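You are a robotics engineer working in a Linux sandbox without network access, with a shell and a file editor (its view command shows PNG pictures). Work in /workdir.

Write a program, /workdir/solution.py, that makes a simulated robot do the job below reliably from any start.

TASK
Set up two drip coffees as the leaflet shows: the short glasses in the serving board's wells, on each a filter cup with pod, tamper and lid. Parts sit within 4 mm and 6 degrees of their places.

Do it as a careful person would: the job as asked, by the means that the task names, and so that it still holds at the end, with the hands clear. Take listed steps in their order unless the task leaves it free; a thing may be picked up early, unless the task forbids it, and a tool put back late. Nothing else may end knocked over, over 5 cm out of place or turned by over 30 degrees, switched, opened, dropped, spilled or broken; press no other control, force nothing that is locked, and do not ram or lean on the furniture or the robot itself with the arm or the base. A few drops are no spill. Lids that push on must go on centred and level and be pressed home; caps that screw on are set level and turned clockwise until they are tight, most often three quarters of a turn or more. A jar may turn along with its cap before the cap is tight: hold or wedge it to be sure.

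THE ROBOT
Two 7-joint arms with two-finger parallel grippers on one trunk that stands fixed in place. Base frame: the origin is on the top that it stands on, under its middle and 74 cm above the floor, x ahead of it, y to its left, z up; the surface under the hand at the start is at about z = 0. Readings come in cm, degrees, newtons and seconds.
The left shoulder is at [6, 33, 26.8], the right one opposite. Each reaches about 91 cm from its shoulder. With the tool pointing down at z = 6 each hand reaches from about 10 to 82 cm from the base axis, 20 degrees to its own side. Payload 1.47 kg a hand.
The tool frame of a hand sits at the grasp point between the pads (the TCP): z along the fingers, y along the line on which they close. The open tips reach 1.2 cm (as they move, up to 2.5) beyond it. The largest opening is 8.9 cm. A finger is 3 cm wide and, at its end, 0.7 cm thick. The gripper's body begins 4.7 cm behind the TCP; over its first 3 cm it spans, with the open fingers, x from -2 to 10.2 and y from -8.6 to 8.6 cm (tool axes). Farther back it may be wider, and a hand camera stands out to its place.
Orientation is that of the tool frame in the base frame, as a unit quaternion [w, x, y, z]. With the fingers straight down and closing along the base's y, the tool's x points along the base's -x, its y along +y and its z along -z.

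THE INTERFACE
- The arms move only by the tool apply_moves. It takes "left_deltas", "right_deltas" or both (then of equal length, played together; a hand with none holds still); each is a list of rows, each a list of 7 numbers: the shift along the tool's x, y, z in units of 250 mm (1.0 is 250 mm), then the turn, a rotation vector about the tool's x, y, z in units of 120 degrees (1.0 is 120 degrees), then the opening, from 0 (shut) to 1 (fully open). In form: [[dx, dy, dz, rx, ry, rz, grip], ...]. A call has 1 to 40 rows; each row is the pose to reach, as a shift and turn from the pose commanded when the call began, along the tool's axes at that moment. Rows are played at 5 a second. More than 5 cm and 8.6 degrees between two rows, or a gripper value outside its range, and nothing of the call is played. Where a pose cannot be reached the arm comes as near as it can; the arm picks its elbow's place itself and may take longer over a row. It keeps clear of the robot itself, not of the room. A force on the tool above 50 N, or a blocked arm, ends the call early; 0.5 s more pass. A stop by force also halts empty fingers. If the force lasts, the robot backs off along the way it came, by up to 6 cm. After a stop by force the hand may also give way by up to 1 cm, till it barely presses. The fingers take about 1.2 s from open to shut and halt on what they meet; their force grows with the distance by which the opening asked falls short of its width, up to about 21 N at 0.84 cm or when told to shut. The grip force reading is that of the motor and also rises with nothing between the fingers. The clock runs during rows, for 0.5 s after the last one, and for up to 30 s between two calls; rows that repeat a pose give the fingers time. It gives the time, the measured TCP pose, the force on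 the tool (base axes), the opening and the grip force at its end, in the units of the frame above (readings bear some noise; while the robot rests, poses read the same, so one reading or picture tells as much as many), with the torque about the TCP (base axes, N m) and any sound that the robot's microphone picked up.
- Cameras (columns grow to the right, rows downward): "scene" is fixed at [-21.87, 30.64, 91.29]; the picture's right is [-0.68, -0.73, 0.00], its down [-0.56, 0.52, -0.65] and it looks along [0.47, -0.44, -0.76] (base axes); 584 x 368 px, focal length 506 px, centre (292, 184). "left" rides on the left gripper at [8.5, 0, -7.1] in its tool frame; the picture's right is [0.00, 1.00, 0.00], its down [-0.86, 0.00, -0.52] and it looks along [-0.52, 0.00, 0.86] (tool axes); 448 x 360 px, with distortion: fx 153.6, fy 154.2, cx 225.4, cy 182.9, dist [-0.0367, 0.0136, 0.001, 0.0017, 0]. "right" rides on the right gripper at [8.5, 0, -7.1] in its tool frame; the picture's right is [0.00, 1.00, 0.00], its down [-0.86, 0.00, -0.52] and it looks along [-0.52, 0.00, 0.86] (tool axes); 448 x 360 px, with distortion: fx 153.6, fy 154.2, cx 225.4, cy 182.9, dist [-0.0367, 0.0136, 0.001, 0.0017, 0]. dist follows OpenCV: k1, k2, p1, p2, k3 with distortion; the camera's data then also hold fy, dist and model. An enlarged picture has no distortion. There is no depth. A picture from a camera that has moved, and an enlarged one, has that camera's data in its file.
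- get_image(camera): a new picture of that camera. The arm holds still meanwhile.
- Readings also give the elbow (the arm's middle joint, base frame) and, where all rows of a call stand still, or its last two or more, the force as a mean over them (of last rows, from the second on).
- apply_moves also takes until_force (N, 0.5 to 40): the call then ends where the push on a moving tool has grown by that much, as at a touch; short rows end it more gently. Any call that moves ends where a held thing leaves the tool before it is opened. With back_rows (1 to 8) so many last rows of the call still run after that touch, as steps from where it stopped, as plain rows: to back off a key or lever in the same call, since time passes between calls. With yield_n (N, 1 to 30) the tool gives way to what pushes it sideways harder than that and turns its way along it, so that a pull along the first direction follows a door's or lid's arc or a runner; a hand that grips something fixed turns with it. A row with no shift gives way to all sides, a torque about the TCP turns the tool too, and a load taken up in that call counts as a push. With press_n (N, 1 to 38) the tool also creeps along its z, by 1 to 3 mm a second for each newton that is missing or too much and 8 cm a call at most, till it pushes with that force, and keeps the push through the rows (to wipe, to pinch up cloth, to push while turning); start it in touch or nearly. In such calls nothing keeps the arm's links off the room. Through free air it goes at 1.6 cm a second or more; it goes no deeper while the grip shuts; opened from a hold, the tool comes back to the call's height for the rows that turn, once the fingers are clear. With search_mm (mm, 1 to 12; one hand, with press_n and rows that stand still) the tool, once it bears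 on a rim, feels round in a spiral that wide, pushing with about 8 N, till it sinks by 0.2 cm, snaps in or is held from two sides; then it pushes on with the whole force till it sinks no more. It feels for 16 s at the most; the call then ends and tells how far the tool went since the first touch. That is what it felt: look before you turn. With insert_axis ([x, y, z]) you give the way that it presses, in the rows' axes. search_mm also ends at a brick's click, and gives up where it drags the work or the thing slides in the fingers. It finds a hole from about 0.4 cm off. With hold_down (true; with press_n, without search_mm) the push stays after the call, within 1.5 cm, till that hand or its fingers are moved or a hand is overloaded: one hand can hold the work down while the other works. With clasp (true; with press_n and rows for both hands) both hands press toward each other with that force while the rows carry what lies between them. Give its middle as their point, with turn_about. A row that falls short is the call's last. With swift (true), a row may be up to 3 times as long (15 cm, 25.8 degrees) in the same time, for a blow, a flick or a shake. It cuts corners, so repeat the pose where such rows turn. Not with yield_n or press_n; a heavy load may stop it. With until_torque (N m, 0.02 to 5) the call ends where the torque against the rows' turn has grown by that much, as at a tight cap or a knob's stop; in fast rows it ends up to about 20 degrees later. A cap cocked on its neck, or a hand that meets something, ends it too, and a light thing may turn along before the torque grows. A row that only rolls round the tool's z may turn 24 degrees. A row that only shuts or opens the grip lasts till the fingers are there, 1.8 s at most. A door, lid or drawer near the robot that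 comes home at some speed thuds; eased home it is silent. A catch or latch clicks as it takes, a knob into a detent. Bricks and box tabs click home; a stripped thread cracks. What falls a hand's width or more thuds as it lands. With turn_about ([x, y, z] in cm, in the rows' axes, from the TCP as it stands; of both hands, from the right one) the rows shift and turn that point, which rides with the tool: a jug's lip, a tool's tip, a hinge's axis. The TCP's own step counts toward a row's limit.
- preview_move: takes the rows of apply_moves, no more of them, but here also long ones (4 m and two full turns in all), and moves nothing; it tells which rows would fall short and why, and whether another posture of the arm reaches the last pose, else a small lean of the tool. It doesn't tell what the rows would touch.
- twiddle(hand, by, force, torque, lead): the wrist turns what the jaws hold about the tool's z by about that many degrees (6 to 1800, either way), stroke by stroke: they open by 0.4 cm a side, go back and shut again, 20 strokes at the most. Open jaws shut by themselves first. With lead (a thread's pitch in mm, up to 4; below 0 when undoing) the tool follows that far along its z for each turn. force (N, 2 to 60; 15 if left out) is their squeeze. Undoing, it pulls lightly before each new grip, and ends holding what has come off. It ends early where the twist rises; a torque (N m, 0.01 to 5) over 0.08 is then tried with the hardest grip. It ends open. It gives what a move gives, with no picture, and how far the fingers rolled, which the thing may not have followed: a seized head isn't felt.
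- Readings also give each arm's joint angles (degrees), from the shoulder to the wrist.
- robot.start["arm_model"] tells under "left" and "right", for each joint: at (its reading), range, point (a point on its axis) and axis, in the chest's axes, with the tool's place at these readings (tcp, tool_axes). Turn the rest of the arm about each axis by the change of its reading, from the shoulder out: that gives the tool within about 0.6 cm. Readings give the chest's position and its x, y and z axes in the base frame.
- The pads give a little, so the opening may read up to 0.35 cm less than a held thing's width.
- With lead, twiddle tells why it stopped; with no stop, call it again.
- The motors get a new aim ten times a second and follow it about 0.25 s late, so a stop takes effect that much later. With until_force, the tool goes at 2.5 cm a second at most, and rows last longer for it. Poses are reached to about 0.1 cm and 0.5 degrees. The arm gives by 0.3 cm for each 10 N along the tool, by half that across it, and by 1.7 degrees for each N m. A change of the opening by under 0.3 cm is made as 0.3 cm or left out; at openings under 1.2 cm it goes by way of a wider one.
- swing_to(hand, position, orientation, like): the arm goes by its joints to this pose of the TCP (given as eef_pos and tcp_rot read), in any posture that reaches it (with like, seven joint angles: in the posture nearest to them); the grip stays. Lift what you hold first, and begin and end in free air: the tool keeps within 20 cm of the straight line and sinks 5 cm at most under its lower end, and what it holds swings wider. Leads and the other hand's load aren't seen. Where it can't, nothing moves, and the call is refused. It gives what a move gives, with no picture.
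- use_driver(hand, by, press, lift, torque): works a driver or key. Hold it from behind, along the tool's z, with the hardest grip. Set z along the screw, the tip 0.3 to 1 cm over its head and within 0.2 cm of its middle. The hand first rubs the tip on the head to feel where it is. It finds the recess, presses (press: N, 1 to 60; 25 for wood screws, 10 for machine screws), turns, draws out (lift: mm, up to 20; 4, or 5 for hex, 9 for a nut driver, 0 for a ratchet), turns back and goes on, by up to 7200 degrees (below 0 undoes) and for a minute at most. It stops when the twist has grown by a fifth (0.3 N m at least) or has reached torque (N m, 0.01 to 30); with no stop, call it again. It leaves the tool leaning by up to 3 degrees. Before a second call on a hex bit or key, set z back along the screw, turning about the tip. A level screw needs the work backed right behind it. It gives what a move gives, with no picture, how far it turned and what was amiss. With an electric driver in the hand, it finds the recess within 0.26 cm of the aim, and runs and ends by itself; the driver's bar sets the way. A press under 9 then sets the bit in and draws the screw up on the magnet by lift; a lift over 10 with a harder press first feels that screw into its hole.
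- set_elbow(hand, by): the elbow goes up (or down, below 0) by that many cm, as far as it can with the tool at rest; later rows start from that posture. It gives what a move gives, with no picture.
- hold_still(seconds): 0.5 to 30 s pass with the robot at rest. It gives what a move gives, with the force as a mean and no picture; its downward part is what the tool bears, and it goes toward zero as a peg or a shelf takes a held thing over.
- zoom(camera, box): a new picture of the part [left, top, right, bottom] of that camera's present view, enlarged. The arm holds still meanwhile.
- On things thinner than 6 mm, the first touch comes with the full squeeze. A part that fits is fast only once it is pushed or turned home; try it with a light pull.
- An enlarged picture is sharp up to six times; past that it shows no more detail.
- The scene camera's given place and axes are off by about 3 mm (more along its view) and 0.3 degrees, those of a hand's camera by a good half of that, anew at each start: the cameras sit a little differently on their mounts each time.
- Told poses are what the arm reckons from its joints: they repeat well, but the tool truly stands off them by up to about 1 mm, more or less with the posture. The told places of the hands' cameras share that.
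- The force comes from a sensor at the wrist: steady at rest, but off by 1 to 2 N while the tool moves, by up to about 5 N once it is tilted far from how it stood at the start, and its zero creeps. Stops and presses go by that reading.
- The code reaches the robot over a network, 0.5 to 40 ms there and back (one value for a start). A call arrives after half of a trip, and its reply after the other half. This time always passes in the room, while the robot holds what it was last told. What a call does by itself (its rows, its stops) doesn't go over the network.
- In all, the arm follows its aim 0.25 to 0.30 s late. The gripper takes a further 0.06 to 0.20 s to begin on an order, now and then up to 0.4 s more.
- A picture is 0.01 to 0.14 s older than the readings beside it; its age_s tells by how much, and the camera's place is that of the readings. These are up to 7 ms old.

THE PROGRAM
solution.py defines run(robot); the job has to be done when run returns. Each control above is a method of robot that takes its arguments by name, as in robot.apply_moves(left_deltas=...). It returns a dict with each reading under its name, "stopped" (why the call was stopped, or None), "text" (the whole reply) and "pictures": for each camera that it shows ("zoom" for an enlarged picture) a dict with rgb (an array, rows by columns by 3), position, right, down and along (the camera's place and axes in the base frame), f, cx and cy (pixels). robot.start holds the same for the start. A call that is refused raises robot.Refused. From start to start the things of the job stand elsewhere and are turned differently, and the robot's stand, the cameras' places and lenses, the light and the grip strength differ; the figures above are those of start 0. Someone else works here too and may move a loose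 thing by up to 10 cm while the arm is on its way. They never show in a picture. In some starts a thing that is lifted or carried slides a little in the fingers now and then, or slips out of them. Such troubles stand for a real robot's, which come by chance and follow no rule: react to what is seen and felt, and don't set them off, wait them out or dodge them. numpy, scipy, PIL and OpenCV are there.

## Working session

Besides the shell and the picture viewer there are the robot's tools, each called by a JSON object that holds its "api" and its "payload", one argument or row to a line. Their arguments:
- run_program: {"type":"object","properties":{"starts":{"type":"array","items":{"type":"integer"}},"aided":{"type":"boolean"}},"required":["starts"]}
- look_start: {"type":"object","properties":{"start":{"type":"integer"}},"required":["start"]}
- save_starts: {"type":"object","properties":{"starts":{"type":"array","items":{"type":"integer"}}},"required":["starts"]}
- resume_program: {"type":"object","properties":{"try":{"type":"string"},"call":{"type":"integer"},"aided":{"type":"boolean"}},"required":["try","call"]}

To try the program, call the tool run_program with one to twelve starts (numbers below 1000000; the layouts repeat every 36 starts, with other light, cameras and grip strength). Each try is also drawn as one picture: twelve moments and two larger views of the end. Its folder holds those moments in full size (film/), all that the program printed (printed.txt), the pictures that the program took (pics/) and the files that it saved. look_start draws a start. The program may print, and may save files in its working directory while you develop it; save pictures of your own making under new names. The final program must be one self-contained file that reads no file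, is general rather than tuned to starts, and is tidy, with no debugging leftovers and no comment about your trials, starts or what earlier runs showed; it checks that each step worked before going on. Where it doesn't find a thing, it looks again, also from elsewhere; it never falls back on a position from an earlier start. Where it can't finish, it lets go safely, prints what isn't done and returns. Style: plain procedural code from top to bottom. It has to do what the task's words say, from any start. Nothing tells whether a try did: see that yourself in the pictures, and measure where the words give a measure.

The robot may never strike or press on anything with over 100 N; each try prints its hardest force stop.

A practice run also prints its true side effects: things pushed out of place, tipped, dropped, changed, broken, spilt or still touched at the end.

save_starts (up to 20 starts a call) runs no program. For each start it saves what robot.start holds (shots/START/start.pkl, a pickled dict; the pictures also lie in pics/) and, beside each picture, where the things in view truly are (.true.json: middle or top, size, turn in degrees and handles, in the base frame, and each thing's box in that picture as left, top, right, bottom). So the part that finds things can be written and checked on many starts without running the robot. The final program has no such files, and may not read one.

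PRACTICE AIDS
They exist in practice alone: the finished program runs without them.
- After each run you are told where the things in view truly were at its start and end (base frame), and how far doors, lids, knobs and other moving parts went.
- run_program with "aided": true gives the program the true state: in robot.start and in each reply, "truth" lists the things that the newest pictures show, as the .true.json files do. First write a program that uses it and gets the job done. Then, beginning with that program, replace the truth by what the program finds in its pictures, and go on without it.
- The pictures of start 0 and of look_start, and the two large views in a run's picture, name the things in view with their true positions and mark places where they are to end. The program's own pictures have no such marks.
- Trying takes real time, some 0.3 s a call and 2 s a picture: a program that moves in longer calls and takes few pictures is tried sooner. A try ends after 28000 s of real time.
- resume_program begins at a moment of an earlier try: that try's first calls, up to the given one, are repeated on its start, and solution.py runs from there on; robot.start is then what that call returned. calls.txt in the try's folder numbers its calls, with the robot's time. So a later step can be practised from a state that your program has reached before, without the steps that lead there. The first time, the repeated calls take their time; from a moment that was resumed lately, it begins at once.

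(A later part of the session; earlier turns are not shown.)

```bash
cd /workdir && cat dev/p1_base.py dev/p2_arm.py dev/p3_move.py
```

```text
"""Sets up two drip coffees: glasses in the board's wells, then filter cups, pods, tampers and lids.

Lengths are in cm, angles in degrees, and places in the base frame unless said otherwise.
"""
import cv2
import numpy as np
from scipy.sparse.csgraph import dijkstra
from scipy.spatial.distance import cdist
from scipy.spatial.transform import Rotation

HANDS = ("left", "right")
STEPS = ("glass", "cup", "pod", "tamper", "lid")
UP = np.array([0.0, 0.0, 1.0])

# Heights count from a part's underside.
#   gape, squeeze, width: the opening on the way to the part, the one asked to hold it, and the one then read
#   pinch, bite: the height at which it is held, and how far the finger tips reach beyond that
#   floor: the lowest that a finger tip may come
#   seat: the height of its underside over the table in the finished coffee
#   entry, into: how far above its seat it meets the rim that it goes into, and whose rim that is
#   tilt: the most that the fingers may lean while they set it in
PARTS = {
    "glass": dict(radius=3.0, height=7.8, gape=8.4, squeeze=0.0, width=5.9, pinch=7.0, bite=1.8, floor=3.0,
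                  seat=1.2, entry=1.2, into="well", tilt=50),
    "cup": dict(radius=4.2, height=5.8, gape=8.4, squeeze=0.0, width=5.85, pinch=5.0, bite=1.8, floor=2.0,
                seat=8.4, entry=0.6, into="glass", tilt=50),
    "pod": dict(radius=2.35, height=1.6, gape=6.8, squeeze=4.1, width=4.45, pinch=1.4, bite=0.9, floor=0.25,
                seat=9.2, entry=5.0, into="cup", tilt=15),
    "tamper": dict(radius=2.4, height=2.9, gape=4.0, squeeze=0.0, width=1.36, pinch=2.2, bite=0.7, floor=0.6,
                   seat=10.8, entry=3.4, into="cup", tilt=15),
    "lid": dict(radius=3.1, height=3.0, gape=4.2, squeeze=0.0, width=1.56, pinch=2.4, bite=0.7, floor=1.35,
                seat=13.5, entry=0.7, into="cup", tilt=50),
}
SOFT_POD_WIDTH = 4.62
BOARD_HALF = np.array([12.5, 5.8])
BOARD_TOP = 2.4
WELL_OFFSET = 6.2
LEAFLET_HALF_WIDTH, LEAFLET_RUN, LEAFLET_DEPTH, LEAFLET_TOP = 21.0, 13.45, 19.3, 26.5
FULL_OPENING = 8.87

READINGS = {}  # the robot's latest readings
ARMS = {}  # for each hand: its kinematics, its camera, the opening asked and what it holds
WORLD = {}  # what has been seen: table, wall, leaflet, board, loose parts and the two stacks


def unit(v):
    return v / np.linalg.norm(v, axis=-1, keepdims=True)


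def heading(yaw):
    """The level unit vector(s) at this angle from the base's x."""
    a = np.radians(yaw)
    return np.stack([np.cos(a), np.sin(a), 0 * a], -1)


def bearing(v):
    return np.degrees(np.arctan2(v[..., 1], v[..., 0]))


def wrap(angle):
    return (angle + 180) % 360 - 180


def apart(a, b):
    """The distance between places as seen from above."""
    return np.linalg.norm((a - b)[..., :2], axis=-1)


def lean_of(axis):
    """The angle between an axis and the vertical."""
    return np.degrees(np.arccos(np.clip(axis @ UP, -1, 1)))


def tool_axes(yaw, tilt=0.0):
    """Fingers down, the camera looking toward yaw, and the fingers swung that way by tilt."""
    angles = np.stack(np.broadcast_arrays(yaw, 180.0 - np.asarray(tilt)), -1)
    return Rotation.from_euler("ZY", angles, degrees=True).as_matrix()


def leaning(lean, toward):
    """The unit vector(s) that lean by this angle from the vertical, toward a bearing."""
    lean = np.radians(lean)[..., None]
    return np.sin(lean) * heading(toward) + np.cos(lean) * UP


def tip_reach(opening):
    """How far the finger tips stand beyond the TCP: their links swing as they close."""
    return np.sqrt(5.5**2 - (3.55 - (FULL_OPENING - opening) / 2) ** 2) - 3.0


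def note(reply):
    READINGS.update(reply)
    return reply


def tool_pose(hand):
    w, x, y, z = READINGS[hand + "_tcp_rot"]
    return np.array(READINGS[hand + "_eef_pos"]), Rotation.from_quat([x, y, z, w]).as_matrix()


def posture(hand):
    return np.array(READINGS[hand + "_joint angles"])


# ---------------------------------------------------------------- the arms and the room around them


def chain(*balls, step=4.0):
    """Balls (x, y, z, radius) strung along a polyline."""
    balls = np.array(balls, float)
    runs = [np.linspace(a, b, int(np.ceil(np.linalg.norm(a[:3] - b[:3]) / step)), endpoint=False)
            for a, b in zip(balls, balls[1:])]
    return np.vstack(runs + [balls[-1]])


# The left arm's links from its shoulder, with all joints at zero; the right arm is its mirror image.
LINKS = [
    chain((0, 0, -21, 5), (0, 0, -12, 5)),
    chain((0, 0, -8, 5), (0, 1, 0, 5.2)),
    chain((0, -7, 0, 5), (0, -7, 11, 5), (0, 0, 11, 5), (0, 0, 19, 4.6)),
    chain((0, 0, 23, 4.6), (5.25, -2, 29.3, 4.8)),
    chain((5.25, 7.5, 29.3, 4.8), (-2.5, 7.5, 37.5, 4.8), (-2.5, 0, 38, 4.6), (-2.5, 0, 44, 4.4)),
    chain((-2.5, 0, 47, 4.4), (-2.5, 6, 58, 3.6), (-2.5, 5.5, 63.5, 4.2)),
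    chain((-2.5, 0, 63.5, 4.6), (-10.1, 0, 63, 4.6), (-10.1, 0, 71, 4.4)),
]
MAST = np.vstack([chain((0, 0, 2, 5.5), (0, 0, 6, 5.3)), chain((4, 0, 10.5, 3.4), (-8, 0, 10.5, 3.4), step=2),
                  chain((-2, 0, 14, 2.5), (-16, 0, 72, 2.5)), [(-13, 0, 75, 7)]])


def load_arms(start):
    """Takes each arm's joint axes from the robot's own model and sets them to the zero posture."""
    chest = np.array(start["chest position"])
    for hand in HANDS:
        model = start["arm_model"][hand]
        arm = ARMS[hand] = dict(point=np.array(model["point"]) + chest, axis=unit(np.array(model["axis"])),
                                tcp=np.array(model["tcp"]) + chest, axes=np.array(model["tool_axes"]).T,
                                limits=np.array(model["range"]).T, opening=FULL_OPENING, load=None, out=False, shunned=[],
                                rest=posture(hand), lens=start["pictures"][hand])
        tcp, axes, points, directions, _ = forward(hand, -np.array(model["at"]))
        arm.update(tcp=tcp[0], axes=axes[0], point=points[0], axis=directions[0])
        mirror = [1, 1 if hand == "left" else -1, 1, 1]
        arm["links"] = [link * mirror + [*arm["point"][0], 0] for link in LINKS]


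def forward(hand, q):
    """For postures q: the TCP, the tool's axes, the joints' points and axes, and the links' frames."""
    arm, q = ARMS[hand], np.radians(np.atleast_2d(q))
    turn, shift = np.tile(np.eye(3), (len(q), 1, 1)), np.zeros((len(q), 3))
    points, directions, frames = [], [], []
    for point, axis, angle in zip(arm["point"], arm["axis"], q.T[..., None, None]):
        frames.append((turn, shift))
        points.append(turn @ point + shift)
        directions.append(turn @ axis)
        k = np.cross(np.eye(3), axis)
        turn = turn @ (np.eye(3) + np.sin(angle) * k + (1 - np.cos(angle)) * (k @ k))
        shift = points[-1] - turn @ point
    return turn @ arm["tcp"] + shift, turn @ arm["axes"], np.stack(points, 1), np.stack(directions, 1), frames


def solve(hand, q, tcp, axes, rounds=25):
    """The postures nearest to q that give these tool poses, and whether each one does."""
    low, high = ARMS[hand]["limits"] + [[3, 3, 3, 18, 3, 45, 3], [-3, -3, -3, -3, -3, -3, -3]]
    q = np.atleast_2d(q)
    for _ in range(rounds):
        now, now_axes, points, directions, _ = forward(hand, q)
        twist = Rotation.from_matrix(axes @ now_axes.transpose(0, 2, 1)).as_rotvec()
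        miss = np.hstack([tcp - now, 20 * twist])
        if np.abs(miss).max() < 0.01:
            break
        jac = np.concatenate([np.cross(directions, now[:, None] - points), 20 * directions], 2)
        step = np.degrees(jac @ np.linalg.solve(jac.transpose(0, 2, 1) @ jac + 0.5 * np.eye(6), miss[..., None]))[..., 0]
        q = np.clip(q + step * 25 / np.maximum(25, np.abs(step).max(1, keepdims=True)), low, high)
    return q, np.linalg.norm(miss, axis=1) < 0.06


def plain_posture(hand, tcp, axes):
    """A first guess for these tool poses: the elbow up and the whole arm in one upright plane."""
    arm = ARMS[hand]
    sense = arm["axis"][0, 2]
    azimuth = bearing(np.atleast_2d(tcp) - arm["point"][0])
    roll = wrap(bearing(np.atleast_2d(axes[..., 1])) + 90 - azimuth)
    q = np.tile([0.0, -10, 0, 130, 0, 55, 0], (len(roll), 1))
    q[:, 0], q[:, 6] = sense * azimuth, np.clip(-sense * roll, -170, 170)
    return q


def hand_balls(opening, load=None):
    """The gripper, its camera and what it holds, as balls in the tool frame."""
    y, tip = opening / 2, tip_reach(opening)
    balls = [chain((0, 0, -14, 4.8), (0, 0, -10, 4.6)), chain((0, -2.5, -8, 3.3), (0, 2.5, -8, 3.3), step=2.5),
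             chain((5, 0, -11.5, 1.5), (7.5, 0, -9.5, 1.8), step=2), [(8.9, 0, -7.8, 3.0)]]
    for side in (-1, 1):
        balls.append(chain((0, side * 5, -8, 2.2), (0, side * (y + 2.2), tip - 5.6, 2.1), step=2))
        balls.append(chain((0, side * (y + 0.9), tip - 3.4, 1.3), (0, side * (y + 0.6), tip - 1.4, 0.9), step=1))
        balls += [chain((x, side * (y + 0.35), tip - 3, 0.55), (x, side * (y + 0.35), tip - 0.5, 0.55), step=1.3)
                  for x in (-1.05, 1.05)]
    if load:
        part = PARTS[load["kind"]]
        rim = circle(load["base"], load["axis"], part["radius"] - 0.5, 0.5, 10)[0]
        balls.append(np.hstack([rim, np.full((len(rim), 1), 0.5)]))
        balls.append([(*(load["base"] + load["axis"] * part["height"] / 2), min(2.8, part["height"] / 2))])
    return np.vstack(balls)


def circle(base, axis, radius, height, count):
    """Points on a ring round the axis (or each of the axes), and the ring's direction at them."""
    u = unit(np.cross(axis, [0.6, 0.8, 1e-6]))[..., None, :]
    v = np.cross(axis[..., None, :], u)
    a = np.linspace(0, 2 * np.pi, count, endpoint=False)[:, None]
    centre = (base + axis * height)[..., None, :]
    return centre + radius * (u * np.cos(a) + v * np.sin(a)), v * np.cos(a) - u * np.sin(a)


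def arm_balls(hand, q, opening, load=None):
    """For postures q: each link's balls and then the hand's, as (centres, radii)."""
    tcp, axes, _, _, frames = forward(hand, q)
    shapes = ARMS[hand]["links"] + [hand_balls(opening, load)]
    return [(shape[:, :3] @ turn.transpose(0, 2, 1) + shift[:, None], shape[:, 3])
            for shape, (turn, shift) in zip(shapes, frames + [(axes, tcp)])]


def joined(balls):
    return np.concatenate([c for c, _ in balls], 1), np.concatenate([r for _, r in balls])


def outside(*gaps):
    """The distance from a solid, given the distances from its faces."""
    gaps = np.stack(np.broadcast_arrays(*gaps))
    return np.linalg.norm(np.maximum(gaps, 0), axis=0) + np.minimum(gaps.max(0), 0)


def in_frame(thing, points):
    """Points along, across and above a thing that stands on the table."""
    d = points - thing["at"]
    return d @ heading(thing["yaw"]), d @ heading(thing["yaw"] + 90), d[..., 2]


def wells():
    board = WORLD["board"]
    return [board["at"] + side * WELL_OFFSET * heading(board["yaw"]) for side in (-1, 1)]


def bulk(part):
    """An upright cylinder round a loose part: its middle, its radius and the height of its top."""
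    radius, half = PARTS[part["kind"]]["radius"], part["axis"] * PARTS[part["kind"]]["height"] / 2
    middle = part["at"] + half
    return middle, np.hypot(radius, apart(half, 0)), middle[2] + abs(half[2]) + radius * apart(part["axis"], 0)


def tallest():
    return max([bulk(part)[2] for part in WORLD["loose"]], default=0.0)


def room_gap(points, skip=None):
    """The distance of points from the wall and from all that stands on the table, but for the part or stack to skip.

    With none to skip the arm is only passing, and the tallest loose part counts everywhere, since it may be moved.
    """
    gaps = [points[..., 2] - tallest() if skip is None else np.full(points.shape[:-1], 50.0)]
    if WORLD["wall"]:
        gaps.append(-in_frame(WORLD["wall"], points)[0] - 1.5)
    if WORLD["leaflet"]:
        back, side, z = in_frame(WORLD["leaflet"], points)
        face = (z * LEAFLET_RUN - back * LEAFLET_TOP) / np.hypot(LEAFLET_RUN, LEAFLET_TOP)
        gaps.append(outside(np.maximum(face, z - LEAFLET_TOP), back - LEAFLET_DEPTH, np.abs(side) - LEAFLET_HALF_WIDTH) - 0.8)
    pillars = [bulk(part) for part in WORLD["loose"] if part is not skip]
    if WORLD["board"]:
        x, y, z = in_frame(WORLD["board"], points)
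        if skip is None or "kind" in skip:
            gaps.append(outside(np.abs(x) - BOARD_HALF[0], np.abs(y) - BOARD_HALF[1], z - BOARD_TOP))
        for well, stack in zip(wells(), WORLD["stacks"]):
            if stack is not skip:
                pillars += [(well, PARTS[k]["radius"], PARTS[k]["seat"] + PARTS[k]["height"]) for k in stack["parts"]]
    for at, radius, top in pillars:
        gaps.append(outside(apart(points, at) - radius, points[..., 2] - top))
    return np.min(gaps, 0)


def clearance(hand, q, opening, load=None, skip=None, swinging=True):
    """For postures q, the least gap to the room, the mast, the other arm and the arm's own foot.

    Swings by the joints need more room from the robot itself than straight moves do.
    """
    balls = arm_balls(hand, q, opening, load)
    centres, radii = joined(balls[2:])
    above_table = np.where(radii > 1.4, centres[..., 2] - 0.5, 50)
    gap = (np.minimum(room_gap(centres, skip), above_table) - radii).min(1)
    other = HANDS[hand == "left"]
    other_centres, other_radii = joined(arm_balls(other, ARMS[other]["rest"], FULL_OPENING))
    fixed = np.vstack([MAST, np.column_stack([other_centres[0], other_radii])])
    others = (cdist(centres.reshape(-1, 3), fixed[:, :3]) - fixed[:, 3]).min(1).reshape(centres.shape[:2]) - radii
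    (foot, foot_radii), (wrist, wrist_radii) = joined(balls[:3]), joined(balls[5:])
    own = np.linalg.norm(wrist[:, :, None] - foot[:, None], axis=-1) - wrist_radii[:, None] - foot_radii
    return np.minimum(gap, np.minimum(others.min(1), own.min((1, 2)) - 0.6) - (2.1 if swinging else 0.4))


# ---------------------------------------------------------------- moving


def rate(hand, path, axes, opening, load=None, skip=None):
    """Rates candidate paths of the TCP: the postures at their first points, and a cost (inf if out of the question)."""
    q, ok = solve(hand, plain_posture(hand, path[0], axes), path[0], axes, 35)
    first, cost, gap = q.copy(), np.zeros(len(q)), np.full(len(q), 50.0)
    for k, tcp in enumerate(path):
        live = np.flatnonzero(ok)
        if not len(live):
            break
        q[live], ok[live] = solve(hand, q[live], tcp[live], axes[live])
        gap[live] = np.minimum(gap[live], clearance(hand, q[live], opening, load, skip, k == 0))
        strain = (np.abs(q[:, 2]) + np.abs(q[:, 4])) / 30 + np.maximum(45 - q[:, 3], 0) / 12 + np.maximum(q[:, 3] - 172, 0) / 3
        cost = np.maximum(cost, strain + np.abs(q[:, 6]) / 150 + np.maximum(np.abs(q[:, 6]) - 150, 0) / 8)
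    return first, np.where(ok & (gap > 0.3), cost + 2 * np.maximum(2.5 - gap, 0) ** 2, np.inf)


def move(robot, hand, tcp=None, axes=None, opening=None, step=2.5, feel=None):
    """Goes straight to a pose; with feel, a push of that many newtons ends it. Returns why it stopped early, if it did."""
    now, now_axes = tool_pose(hand)
    if opening is not None:
        ARMS[hand]["opening"] = opening
    shift = np.zeros(3) if tcp is None else (tcp - now) @ now_axes
    turn = np.zeros(3) if axes is None else Rotation.from_matrix(now_axes.T @ axes).as_rotvec(degrees=True)
    count = int(np.clip(np.ceil(max(np.linalg.norm(shift) / step, np.linalg.norm(turn) / 6)), 1, 40))
    load = ARMS[hand]["load"]
    grip = (PARTS[load["kind"]]["squeeze"] if load else ARMS[hand]["opening"]) / FULL_OPENING
    rows = [[*(shift * k / count / 25).tolist(), *(turn * k / count / 120).tolist(), float(grip)] for k in range(1, count + 1)]
    guard = {"until_force": feel} if feel else {}
    return note(robot.apply_moves(**{hand + "_deltas": rows}, **guard))["stopped"]


def rise(robot, hand, height):
    move(robot, hand, tool_pose(hand)[0] * [1, 1, 0] + UP * height, step=1.5)


def swing(robot, hand, goal):
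    """Goes to a posture by the joints, in stages short enough to stay on that line; False if refused or cut short."""
    start = posture(hand)
    if np.abs(goal - start).max() < 0.5:
        return True
    for q in np.linspace(start, goal, int(np.abs(goal - start)[:4].max() / 65) + 2)[1:]:
        (tcp,), (axes,) = forward(hand, q)[:2]
        x, y, z, w = Rotation.from_matrix(axes).as_quat().tolist()
        try:
            reply = robot.swing_to(hand=hand, position=tcp.tolist(), orientation=[w, x, y, z], like=q.tolist())
        except robot.Refused:
            return False
        if note(reply)["stopped"]:
            return False
    return True


def waypoints(hand, q):
    """Postures like q with the TCP higher, nearer to or farther from the arm's foot, or a little way round it."""
    (tcp,), axes = forward(hand, q)[:2]
    foot = ARMS[hand]["point"][0] * [1, 1, 0]
    radius, azimuth = apart(tcp, foot), bearing(tcp - foot)
    goals = [foot + heading(azimuth) * r + UP * z for r in (radius, radius - 7, 30, 44, 58)
             for z in (tcp[2] + 3, tcp[2] + 9, 28, 36, 45) if z > tcp[2]]
    goals += [tcp + heading(azimuth + side) * 10 + UP * z for side in (-90, 90) for z in (0.5, 6)]
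    found, ok = solve(hand, np.tile(q, (len(goals), 1)), np.array(goals), axes)
    return found[ok]


def route(hand, goal, margin):
    """The shortest chain of postures to the goal that keeps this margin, or as much of it as its ends allow."""
    arm, start = ARMS[hand], posture(hand)
    ends = forward(hand, [start, goal])[0]
    end_gaps = clearance(hand, [start, goal], arm["opening"], arm["load"])

    def clear(q):
        needed = np.minimum((end_gaps - 0.15 + 0.05 * cdist(forward(hand, q)[0], ends)).min(1), margin)
        return clearance(hand, q, arm["opening"], arm["load"]) >= needed

    def blocked(a, b):
        q = np.linspace(a, b, int(np.abs(b - a).max() / 2.5) + 4)
        return not (clear(q[2::5]).all() and clear(q).all())

    if not blocked(start, goal):
        return [goal]
    stops = np.vstack([waypoints(hand, q) for q in (start, (start + goal) / 2, goal)])
    stops = np.vstack([start, goal, stops[clear(stops) & ~shunned(hand, stops, 4)]])
    length, passed = cdist(stops[:, :6], stops[:, :6]) + 25, set()
    for _ in range(500):
        following = dijkstra(length, indices=1, return_predecessors=True)[1]
        at, way = 0, []
        while at != 1:
            if following[at] < 0:
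                return None
            if (at, following[at]) not in passed and blocked(stops[at], stops[following[at]]):
                length[at, following[at]] = length[following[at], at] = np.inf
                break
            passed.add((at, following[at]))
            at = following[at]
            way.append(stops[at])
        else:
            return way
    return None


def shunned(hand, q, within):
    """Which of these postures are like one that has failed before."""
    return (cdist(q, np.reshape(ARMS[hand]["shunned"], (-1, 7)), "chebyshev") < within).any(1)


def travel(robot, hand, goal):
    """Takes the hand to a posture, after the other arm has gone to rest; False if it does not get there."""
    arm, other = ARMS[hand], HANDS[hand == "left"]
    if ARMS[other]["out"]:
        park(robot, other)
    arm["out"] = True
    for _ in range(3):
        way = route(hand, goal, 2.0) or route(hand, goal, 0.6)
        failed = next((q for q in way or [] if not swing(robot, hand, q)), None if way else goal)
        if failed is None:
            return True
        dbg('NOROUTE' if not way else 'SWINGFAIL', hand, posture(hand).round(), goal.round(), clearance(hand, [posture(hand), goal], arm["opening"], arm["load"]))
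        if arm["load"] and not gripping(hand):
            break
        arm["shunned"].append(failed)
        if failed is goal:
            break
    return False


def gripping(hand):
    """Whether the fingers press on something about as wide as the part that they are to hold."""
    load = ARMS[hand]["load"]
    fits = load and abs(READINGS[hand + "_opening"] - PARTS[load["kind"]]["width"]) < 0.6
    return bool(fits and READINGS[hand + "_finger_force"] > 1.5)


def high_poses(hand, radii, height, tilt):
    """Poses all round the arm's foot with the camera outward: TCPs, axes, postures and costs."""
    azimuth, radius = (a.ravel() for a in np.meshgrid(np.arange(-100.0, 101, 10), radii))
    tcp = ARMS[hand]["point"][0] * [1, 1, 0] + heading(azimuth) * radius[:, None] + UP * height
    axes = tool_axes(azimuth + 180, tilt)
    return tcp, axes, *rate(hand, [tcp], axes, FULL_OPENING)


def park(robot, hand):
    """Sends the arm to wait high, drawn in and on its own side, as far as the wall allows."""
    tcp, _, q, cost = high_poses(hand, (24.0, 30.0, 36.0, 44.0), 38, 0)
    cost += np.linalg.norm(tcp[:, :2] - [24, 50 if hand == "left" else -50], axis=1) / 8
    for _ in range(4):
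        best = np.argmin(cost + 5 * shunned(hand, q, 15))
        if np.isinf(cost[best]) or travel(robot, hand, q[best]):
            break
    ARMS[hand].update(rest=posture(hand), out=False)
```

```bash
cd /workdir && cat dev/p4_see.py
```

```text
# ---------------------------------------------------------------- seeing

# The circular edges (radius, height) by which each thing is known.
RINGS = {
    "well": [(2.72, 0.0)],
    "glass": [(2.96, 7.8), (2.72, 7.8), (2.2, 1.1)],
    "cup": [(2.88, 5.8), (2.68, 5.8), (4.2, 0.95)],
    "pod": [(2.3, 1.3), (2.35, 0.8)],
    "tamper": [(2.4, 0.3)],
    "lid": [(3.1, 0.9)],
}
FINE_RINGS = {
    "well": [],
    "glass": [(2.45, 0.0)],
    "cup": [],
    "pod": [(2.05, 1.6), (2.3, 0.3)],
    "tamper": [(2.4, 0.0), (0.66, 2.9)],
    "lid": [(3.1, 0.7), (0.7, 3.0)],
}
# The two ends (radius, height) of the tall parts' straight walls.
FLANKS = {"glass": [(2.45, 0.0), (2.98, 7.8)], "cup": [(2.88, 1.3), (2.88, 5.8)]}
# The lean of a part that lies on its side, and the height of its middle.
LYING = {"glass": [(86, 2.75)], "cup": [(105, 3.55)]}
# For each part, the usual match of its rings, and the colours on it and round it: (colour, radius, height, least share).
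LOOKS = {
    "glass": (0.58, [("green", 2.5, 7.8, 0.5), ("clear", 1.3, 1.1, 0.8), ("green", 3.8, 0.0, 0.6)]),
    "cup": (0.56, [("metal", 2.2, 5.8, 0.8), ("metal", 3.6, 0.95, 0.7), ("green", 5.0, 0.0, 0.4)]),
    "pod": (0.72, [("brown", 1.5, 1.6, 0.9), ("green", 3.2, 0.0, 0.5)]),
    "tamper": (0.86, [("metal", 1.8, 0.3, 0.8), ("green", 3.0, 0.0, 0.7)]),
    "lid": (0.85, [("metal", 2.4, 1.0, 0.7), ("dark", 0.35, 2.6, 0.5), ("green", 3.9, 0.0, 0.55)]),
}
CAMERA_AT = np.array([8.5, 0.0, -7.1])
CAMERA_AXES = np.array([[0.0, 1.0, 0.0], [-0.856, 0.0, -0.517], [-0.517, 0.0, 0.856]])
TABLE_GRID = np.stack(np.meshgrid(np.arange(-20.0, 130), np.arange(-100.0, 101), [0.0], indexing="ij"), -1)[:, :, 0]


def project(picture, points):
    """The pixels of points in a picture, and whether it shows them above the gripper's body."""
    d = points - picture["position"]
    depth = d @ picture["along"]
    x, y = (d @ picture[side] / np.maximum(depth, 1e-3) for side in ("right", "down"))
    u, v = picture["cx"] + picture["f"] * x, picture["cy"] + picture["f"] * y
    rows, columns = picture["rgb"].shape[:2]
    return u, v, (depth > 0) & (y < 0.72) & (u >= 0) & (v >= 0) & (u <= columns - 1) & (v <= rows - 1)


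def sample(picture, layer, points):
    """A layer's values at the points (0 where they are out of view), and which are in view."""
    u, v, seen = project(picture, points)
    return layer[(v * seen + 0.5).astype(int), (u * seen + 0.5).astype(int)] * seen, seen


def camera_at(hand, tcp, axes):
    """The hand camera's whole view from a tool pose."""
    right, down, along = CAMERA_AXES @ axes.T
    return dict(ARMS[hand]["lens"], position=tcp + axes @ CAMERA_AT, right=right, down=down, along=along)


def hues(rgb):
    """Brightness, green over red and green over blue, the last two as logarithms."""
    red, green, blue = np.moveaxis(np.log(cv2.GaussianBlur(rgb.astype(np.float32), (0, 0), 1) + 3), -1, 0)
    return np.exp(green), green - red, green - blue


def take(robot, hand, box=None):
    """An undistorted picture of a part of the hand's view, with its colours sorted against the table's green."""
    lens = ARMS[hand]["lens"]
    rows, columns = lens["rgb"].shape[:2]
    box = np.clip([0, 0, columns, rows] if box is None else box, [0, 0, 40, 40], [columns - 40, rows - 40, columns, rows])
    picture = robot.zoom(camera=hand, box=[int(b) for b in box])["pictures"]["zoom"]
    _, a, b = hues(lens["rgb"])
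    table = (a > 0.15) & (b > 0.05)
    cast = np.median(a[table]) - 0.35, np.median(b[table]) - 0.22
    light, a, b = hues(picture["rgb"])
    a, b = a - cast[0], b - cast[1]
    green, brown = (a > 0.16) & (b > 0.03) & (light > 25), (a < -0.13) & (light > 12)
    dark = light < 0.42 * np.percentile(light, 99.5)
    return dict(picture, green=green, brown=brown, metal=~green & ~brown, clear=~brown, dark=dark,
                paper=(np.abs(a) < 0.12) & (b < 0.24) & (light > 90))


def take_of(robot, hand, point, size):
    """A picture of a stretch of about this size round a point."""
    view = camera_at(hand, *tool_pose(hand))
    d = point - view["position"]
    depth = max(d @ view["along"], 1.0)
    xy = np.array([d @ view["right"], d @ view["down"]]) / depth
    r2 = min(xy @ xy, 2.0)
    middle = [view["cx"], view["cy"]] + view["f"] * xy * (1 + view["dist"][0] * r2 + view["dist"][1] * r2**2)
    half = view["f"] * size / 2 / depth * np.sqrt(1 + xy**2)
    return take(robot, hand, [*(middle - half), *(middle + half)])


def climb(score, start, spread, rounds=10, count=400):
    """The best-scoring parameters near the start, by drawing samples ever closer round the best ones."""
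    random = np.random.default_rng(0)
    mean, cover = np.array(start, float), np.diag(np.square(spread, dtype=float))
    floor = cover * 1e-5
    for _ in range(rounds):
        tries = random.multivariate_normal(mean, cover, count)
        tries[0] = mean
        best = tries[np.argsort(-score(tries))[:count // 10]]
        mean, cover = best[:count // 40].mean(0), 0.85 * np.cov(best.T) + 0.15 * cover + floor
    return mean, score(mean[None])[0]


def fit_outline(pictures, colour, outline, poses):
    """Finds a flat thing of one colour on the green table, given outline(margin): points just inside and outside it."""

    def score(tries, margin):
        ahead, left = heading(tries[:, 2])[:, None], heading(tries[:, 2] + 90)[:, None]
        base = tries[:, None] * [1, 1, 0]
        total = 0
        for points, sign in zip(outline(margin), (1, -1)):
            world = base + points[:, :1] * ahead + points[:, 1:2] * left + points[:, 2:] * UP
            taken = [sample(p, p[colour].astype(np.int8) - p["green"], world) for p in pictures]
            total = total + sign * (sum(v for v, _ in taken) / (sum(s for _, s in taken) + 1)).mean(1) / 2
        return total

    rough = np.concatenate([score(batch, 2.0) for batch in np.array_split(poses, len(poses) // 4000 + 1)])
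    found = [climb(lambda t: score(t, 0.5) + score(t, 1.5), poses[k], (1.5, 1.5, 4), 6, 200) for k in np.argsort(-rough)[:3]]
    (x, y, yaw), value = max(found, key=lambda f: f[1])
    return dict(at=np.array([x, y, 0.0]), yaw=yaw) if value > 0.5 else None


def table_poses(yaws):
    spots = TABLE_GRID[25:115:3, 35:166:3, :2].reshape(-1, 2)
    return np.array([(x, y, yaw) for x, y in spots[on_table(spots)] for yaw in yaws])


def on_table(points, margin=0.0):
    outline = WORLD["table"]
    return np.array([cv2.pointPolygonTest(outline, (float(p[0]), float(p[1])), True) >= margin for p in points])


def leaflet_outline(margin):
    """In the leaflet's frame, whose origin is the middle of its front foot and whose x runs backward."""
    slope = unit(np.array([LEAFLET_RUN, 0, LEAFLET_TOP]))
    half = LEAFLET_HALF_WIDTH
    edge = [np.array([(0, y, 0) + slope * m for y in np.linspace(-half + 3, half - 3, 7)]
                     + [(0, side * (half - m), 0) + slope * s for side in (-1, 1) for s in (3, 8, 14, 21)])
            for m in (margin, -margin)]
    edge[1][:7, [0, 2]] = -margin, 0
    return edge


def board_outline(margin):
    (a, b), along, across = BOARD_HALF, np.linspace(-0.8, 0.8, 6), (-0.6, 0, 0.6)
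    return [np.array([(t * a, side * (b + m), z) for side in (-1, 1) for t in along]
                     + [(side * (a + m), t * b, z) for side in (-1, 1) for t in across])
            for m, z in ((-margin, BOARD_TOP), (margin + 0.4, BOARD_TOP / 2))]


def map_room(pictures):
    """Finds the table's outline, the leaflet, and the wall along the table's edge behind the leaflet."""
    green = np.any([sample(p, p["green"], TABLE_GRID)[0] for p in pictures], 0).astype(np.uint8)
    _, labels, stats, _ = cv2.connectedComponentsWithStats(cv2.morphologyEx(green, cv2.MORPH_OPEN, np.ones((4, 4))))
    cells = TABLE_GRID[(labels == 1 + stats[1:, cv2.CC_STAT_AREA].argmax()) & (green > 0)]
    WORLD["table"] = cv2.convexHull(cells[:, :2].astype(np.float32))
    WORLD["leaflet"] = fit_outline(pictures, "paper", leaflet_outline, table_poses(np.arange(-130.0, 131, 8)))
    if WORLD["leaflet"]:
        yaws = WORLD["leaflet"]["yaw"] + np.arange(-30, 30, 0.5)
        depth = cells @ heading(yaws).T
        edge = np.percentile(depth, 99.8, axis=0)
        best = (depth > edge - 3).sum(0).argmax()
        WORLD["wall"] = dict(at=heading(yaws[best]) * (edge[best] + 0.5), yaw=yaws[best])


def edge_field(rgb, blur, over_noise=5):
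    """Edges as complex numbers: twice their direction, and a size near 1 on the crest of any clear edge."""
    smooth = cv2.GaussianBlur(np.log(rgb.astype(np.float32) + 15), (0, 0), blur)
    gradient = cv2.Sobel(smooth, cv2.CV_32F, 1, 0) + 1j * cv2.Sobel(smooth, cv2.CV_32F, 0, 1)
    power = (np.abs(gradient) ** 2).sum(2)
    crest = cv2.dilate(power, np.ones((2 * int(1.5 * blur + 0.5) + 1,) * 2))
    noise = over_noise * np.percentile(power[power > 0], 40)
    return ((gradient**2).sum(2) / np.sqrt((power + noise) * (crest + noise))).astype(np.complex64)


def plan_view(picture, height):
    """The picture's edges as a camera looking straight down from the same place would see them."""
    eye = picture["position"]
    rows, columns = picture["rgb"].shape[:2]
    rays = rays_of(picture, np.array([0, columns, 0, columns]), np.array([0, 0, rows, rows]))
    slopes = np.clip(rays[:, :2] / np.maximum(-rays[:, 2:], 0.05), -1.3, 1.3)
    step = max(1 / picture["f"], 0.12 / (eye[2] - height))
    low = slopes.min(0)
    x, y = np.meshgrid(*(np.arange(a, b + 8 * step, step) for a, b in zip(low, slopes.max(0))))
    u, v, seen = project(picture, eye + np.stack([x, y, -np.ones_like(x)], -1))
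    source = cv2.GaussianBlur(picture["rgb"], (0, 0), 0.4 * step * picture["f"])
    flat = cv2.remap(source, u.astype(np.float32), v.astype(np.float32), cv2.INTER_LINEAR, borderMode=cv2.BORDER_REPLICATE)
    return dict(field=edge_field(flat, 0.9) * seen, low=low, step=step, eye=eye)


def upright(plan, kind, height=0.0, rings=None):
    """Places where an upright thing of this kind, standing at this height, matches the edges: (score, base), best first."""
    rings = rings or RINGS[kind]
    eye, step, low = plan["eye"], plan["step"], plan["low"]
    top, total = eye[2] - height - rings[0][1], 0
    for radius, z in rings:
        depth = eye[2] - height - z
        pixels = radius / depth / step
        offsets = np.arange(-int(pixels) - 2, int(pixels) + 3)
        grid = offsets + 1j * offsets[:, None]
        weight = np.maximum(1 - np.abs(np.abs(grid) - pixels), 0)
        kernel = (weight / weight.sum() * np.exp(2j * np.angle(grid))).astype(np.complex64)
        match = sum(cv2.filter2D(np.ascontiguousarray(part(plan["field"])), -1, np.ascontiguousarray(part(kernel)),
                                 borderType=cv2.BORDER_CONSTANT) for part in (np.real, np.imag))
        scale = top / depth
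        aligned = np.column_stack([np.eye(2) * scale, (scale - 1) * low / step])
        total = total + cv2.warpAffine(match, aligned, match.shape[::-1], flags=cv2.INTER_LINEAR | cv2.WARP_INVERSE_MAP) / len(rings)
    span = 2 * int(1.5 / top / step) + 1
    row, column = np.nonzero((total >= cv2.dilate(total, np.ones((span, span)))) & (total > 0.15))
    found = [(float(total[v, u]), np.array([*(eye[:2] + (low + step * np.array([u, v])) * top), height])) for v, u in zip(row, column)]
    return sorted(found, key=lambda f: -f[0])[:8]


def share(picture, colour, base, radius, height):
    """How much of a level ring round this place shows the colour."""
    values, seen = sample(picture, picture[colour], circle(base, UP, radius, height, 24)[0])
    return values.sum() / max(seen.sum(), 1)


def sightings(picture):
    """The loose parts that a picture shows standing on the table."""
    plan, found = plan_view(picture, 0.0), []
    for kind, (usual, probes) in LOOKS.items():
        for score, at in upright(plan, kind):
            whole = project(picture, circle(at, UP, *RINGS[kind][0], 24)[0])[2].mean() > 0.65
            if whole and score > 0.62 * usual and all(share(picture, c, at, r, z) >= least for c, r, z, least in probes):
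                found.append(dict(kind=kind, at=at, axis=UP, score=score / usual))
    return found


def rays_of(picture, u, v):
    return picture["along"] + (np.multiply.outer(u - picture["cx"], picture["right"])
                               + np.multiply.outer(v - picture["cy"], picture["down"])) / picture["f"]


def strange_edges(picture):
    """The edges in a picture that belong to nothing known, sharp and softened."""
    eye, (rows, columns) = picture["position"], picture["rgb"].shape[:2]
    rays = rays_of(picture, *np.meshgrid(np.arange(2, columns, 4), np.arange(2, rows, 4)))
    heights = np.array([0, 0.8, 1.6, BOARD_TOP, 3.5, 4.5, 6, 7.5, 9, 11, 13, 15])[:, None, None, None]
    points = eye + rays * (heights - eye[2]) / np.minimum(rays[..., 2:], -0.01)
    x, y, z = np.abs(in_frame(WORLD["board"], points))
    board = (np.abs(np.maximum(x - BOARD_HALF[0], y - BOARD_HALF[1])) < 0.6) | (np.hypot(x - WELL_OFFSET, y) < 3.3)
    feet = np.min([apart(points, foot) for foot in [MAST[0, :3]] + [ARMS[hand]["point"][0] for hand in HANDS]], 0) < 8
    known = ((room_gap(points, {}) < 0.5) | (board & (z < BOARD_TOP + 0.1)) | feet).any(0)
    known |= ~on_table(points[0].reshape(-1, 3), 1).reshape(known.shape)
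    sharp = edge_field(picture["rgb"], 1.0, 30) * (1 - cv2.resize(known.astype(np.float32), (columns, rows)))
    return sharp, 2 * (cv2.GaussianBlur(sharp.real, (0, 0), 3) + 1j * cv2.GaussianBlur(sharp.imag, (0, 0), 3))


def outline_match(picture, field, kind, poses):
    """For poses (x, y, z of a part's middle, lean, bearing): how well its outline follows the edges, and how much of it shows."""
    seen = project(picture, poses[:, :3])[2]
    axis = leaning(poses[seen, 3], poses[seen, 4])
    base = poses[seen, :3] - axis * PARTS[kind]["height"] / 2
    curves = [circle(base, axis, radius, height, 14) for radius, height in RINGS[kind] + FINE_RINGS[kind][:1]]
    if kind in FLANKS:
        side = unit(np.cross(axis, picture["position"] - base))[:, None]
        radius, height = np.linspace(*FLANKS[kind], 8).T[..., None]
        curves += [(base[:, None] + axis[:, None] * height + s * side * radius, axis[:, None].repeat(8, 1)) for s in (-1, 1)]
    points, along = np.concatenate(curves, 2)
    (u, v, _), (u1, v1, _) = project(picture, points), project(picture, points + 0.01 * along)
    edges, shown = sample(picture, field, points)
    result = np.zeros((2, len(poses)))
    result[:, seen] = -(edges * np.exp(-2j * np.arctan2(v1 - v, u1 - u))).real.mean(1), shown.mean(1)
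    return result


def resting_poses(kind):
    """How a dropped part may have come to rest: the height of its middle, its lean and the bearing of that lean."""
    radius, height = PARTS[kind]["radius"], PARTS[kind]["height"]
    rests = [(z + up, lean, toward) for lean, z in LYING.get(kind, []) for up in (0, BOARD_TOP) for toward in range(0, 360, 12)]
    for lean, count in ((0, 1), (18, 6), (36, 10)):
        z = height / 2 * np.cos(np.radians(lean)) + radius * np.sin(np.radians(lean))
        rests += [(z + up, lean, 360 * k / count) for up in (0, BOARD_TOP / 2, BOARD_TOP) for k in range(count)]
    return np.array(rests)


def fallen(pictures, kind):
    """The part of this kind, however it lies or leans, that best explains the strange edges in the pictures; else None."""
    sharp, soft = zip(*map(strange_edges, pictures))

    def score(poses, fields):
        match, shown = sum(outline_match(picture, field, kind, poses) for picture, field in zip(pictures, fields))
        return match / (shown + 0.5)

    spots = np.stack(np.meshgrid(np.arange(-10, 110, 0.6), np.arange(-85, 85, 0.6), [2.0]), -1).reshape(-1, 3)
    busy, shown = sum(np.array(sample(p, cv2.GaussianBlur(np.abs(field), (0, 0), 16), spots)) for p, field in zip(pictures, soft))
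    spots, rests = spots[np.argsort(-busy / (shown + 0.5))[:700], :2], resting_poses(kind)
    poses = np.hstack([np.tile(spots, (len(rests), 1)), rests.repeat(len(spots), 0)])
    rough, fits = np.concatenate([score(batch, soft) for batch in np.array_split(poses, 20)]), []
    for _ in range(12):
        pose = poses[rough.argmax()]
        rough[(apart(poses[:, :3], pose[:3]) < 2) & (leaning(*poses[:, 3:].T) @ leaning(*pose[3:]) > 0.9)] = -1
        for fields, spread in ((soft, (0.4, 0.4, 0.5, 8, 12)), (sharp, (0.2, 0.2, 0.25, 4, 6))):
            pose, value = climb(lambda tries: score(tries, fields), pose, spread, 6, 160)
        fits.append((value, pose))
    dbg('FALLEN', kind, len(pictures), *[x for f in sorted(fits, key=lambda f: -f[0])[:4] for x in (float(f[0]), f[1].round(1))])
    value, pose = max(fits, key=lambda fit: fit[0])
    axis = leaning(*pose[3:])
    return dict(kind=kind, at=pose[:3] - axis * PARTS[kind]["height"] / 2, axis=axis, score=value) if value > 0.1 else None


def measure(picture, kind, base, axis, shift, tilt, squash=np.eye(3)):
    """Fits a thing's rings to the picture's edges, given its likely base and axis and their leeway: base, axis and match."""
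    rings = np.array(RINGS[kind] + FINE_RINGS[kind])
    across = circle(np.zeros(3), axis, np.radians(1), 0.0, 4)[0][:2]
    spread = np.array([*np.broadcast_to(shift, 3), tilt, tilt])
    field = edge_field(picture["rgb"], 1.2)
    offsets = np.arange(-90, 90.1, 0.5)

    def outline(x):
        points, along = np.concatenate([circle(0.0, unit(axis + x[3:] @ across), r, z, 60) for r, z in rings], 1) @ squash
        return np.array([base + x[:3] + points, along])

    def pixels(points):
        u, v, _ = project(picture, points)
        return u + 1j * v

    points = outline(np.zeros(5))[0] - base
    rays = picture["position"] - base - points
    shown = project(picture, points + base)[2]
    for radius, z in rings if kind != "glass" else []:
        rise = z - points @ axis
        crossing = points + rays * (rise / (rays @ axis))[:, None] - axis * z
        shown &= (rise < 0.01) | (np.linalg.norm(crossing, axis=1) > radius)
    if shown.sum() < 30:
        return base, axis, 0.0

    def scorer(x, blur):
        points, along = outline(x)[:, shown]
        at = pixels(points)
        normal = np.exp(1j * np.angle(1j * (pixels(points + 0.01 * along) - at)))
        slopes = np.array([((pixels(outline(x + 0.01 * e)[0, shown]) - at) / normal).real for e in np.eye(5)]) / 0.01
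        spots = (at[:, None] + normal[:, None] * offsets).astype(np.complex64)
        edges = cv2.remap(field.view("2f4").reshape(*field.shape, 2), spots.view("2f4").reshape(*spots.shape, 2), None, cv2.INTER_LINEAR)
        match = (edges.view(np.complex64)[..., 0] / normal[:, None] ** 2).real
        match = cv2.GaussianBlur(np.maximum(match, 0), (0, 1), 2 * blur).ravel()
        rows = np.arange(len(at)) * len(offsets)

        def score(tries):
            steps = np.clip(2 * ((tries - x) @ slopes - offsets[0]) + 0.5, 0, len(offsets) - 1).astype(int)
            return match[rows + steps].mean(1) - 0.006 * np.square(tries / spread).sum(1)

        return score

    tries = np.random.default_rng(0).normal(size=(12000, 5)) * spread * 1.2
    rough, fits = scorer(np.zeros(5), 2.0)(tries), []
    for _ in range(6):
        x = tries[rough.argmax()]
        rough[np.linalg.norm((tries - x) / spread, axis=1) < 0.8] = -1
        for blur, reach in ((1.5, 0.3), (0.4, 0.1)):
            x, value = climb(scorer(x, blur), x, spread * reach, 8, 240)
        fits.append((value, x))
    value, x = max(fits, key=lambda fit: fit[0])
    return base + x[:3], unit(axis + x[3:] @ across), value
```

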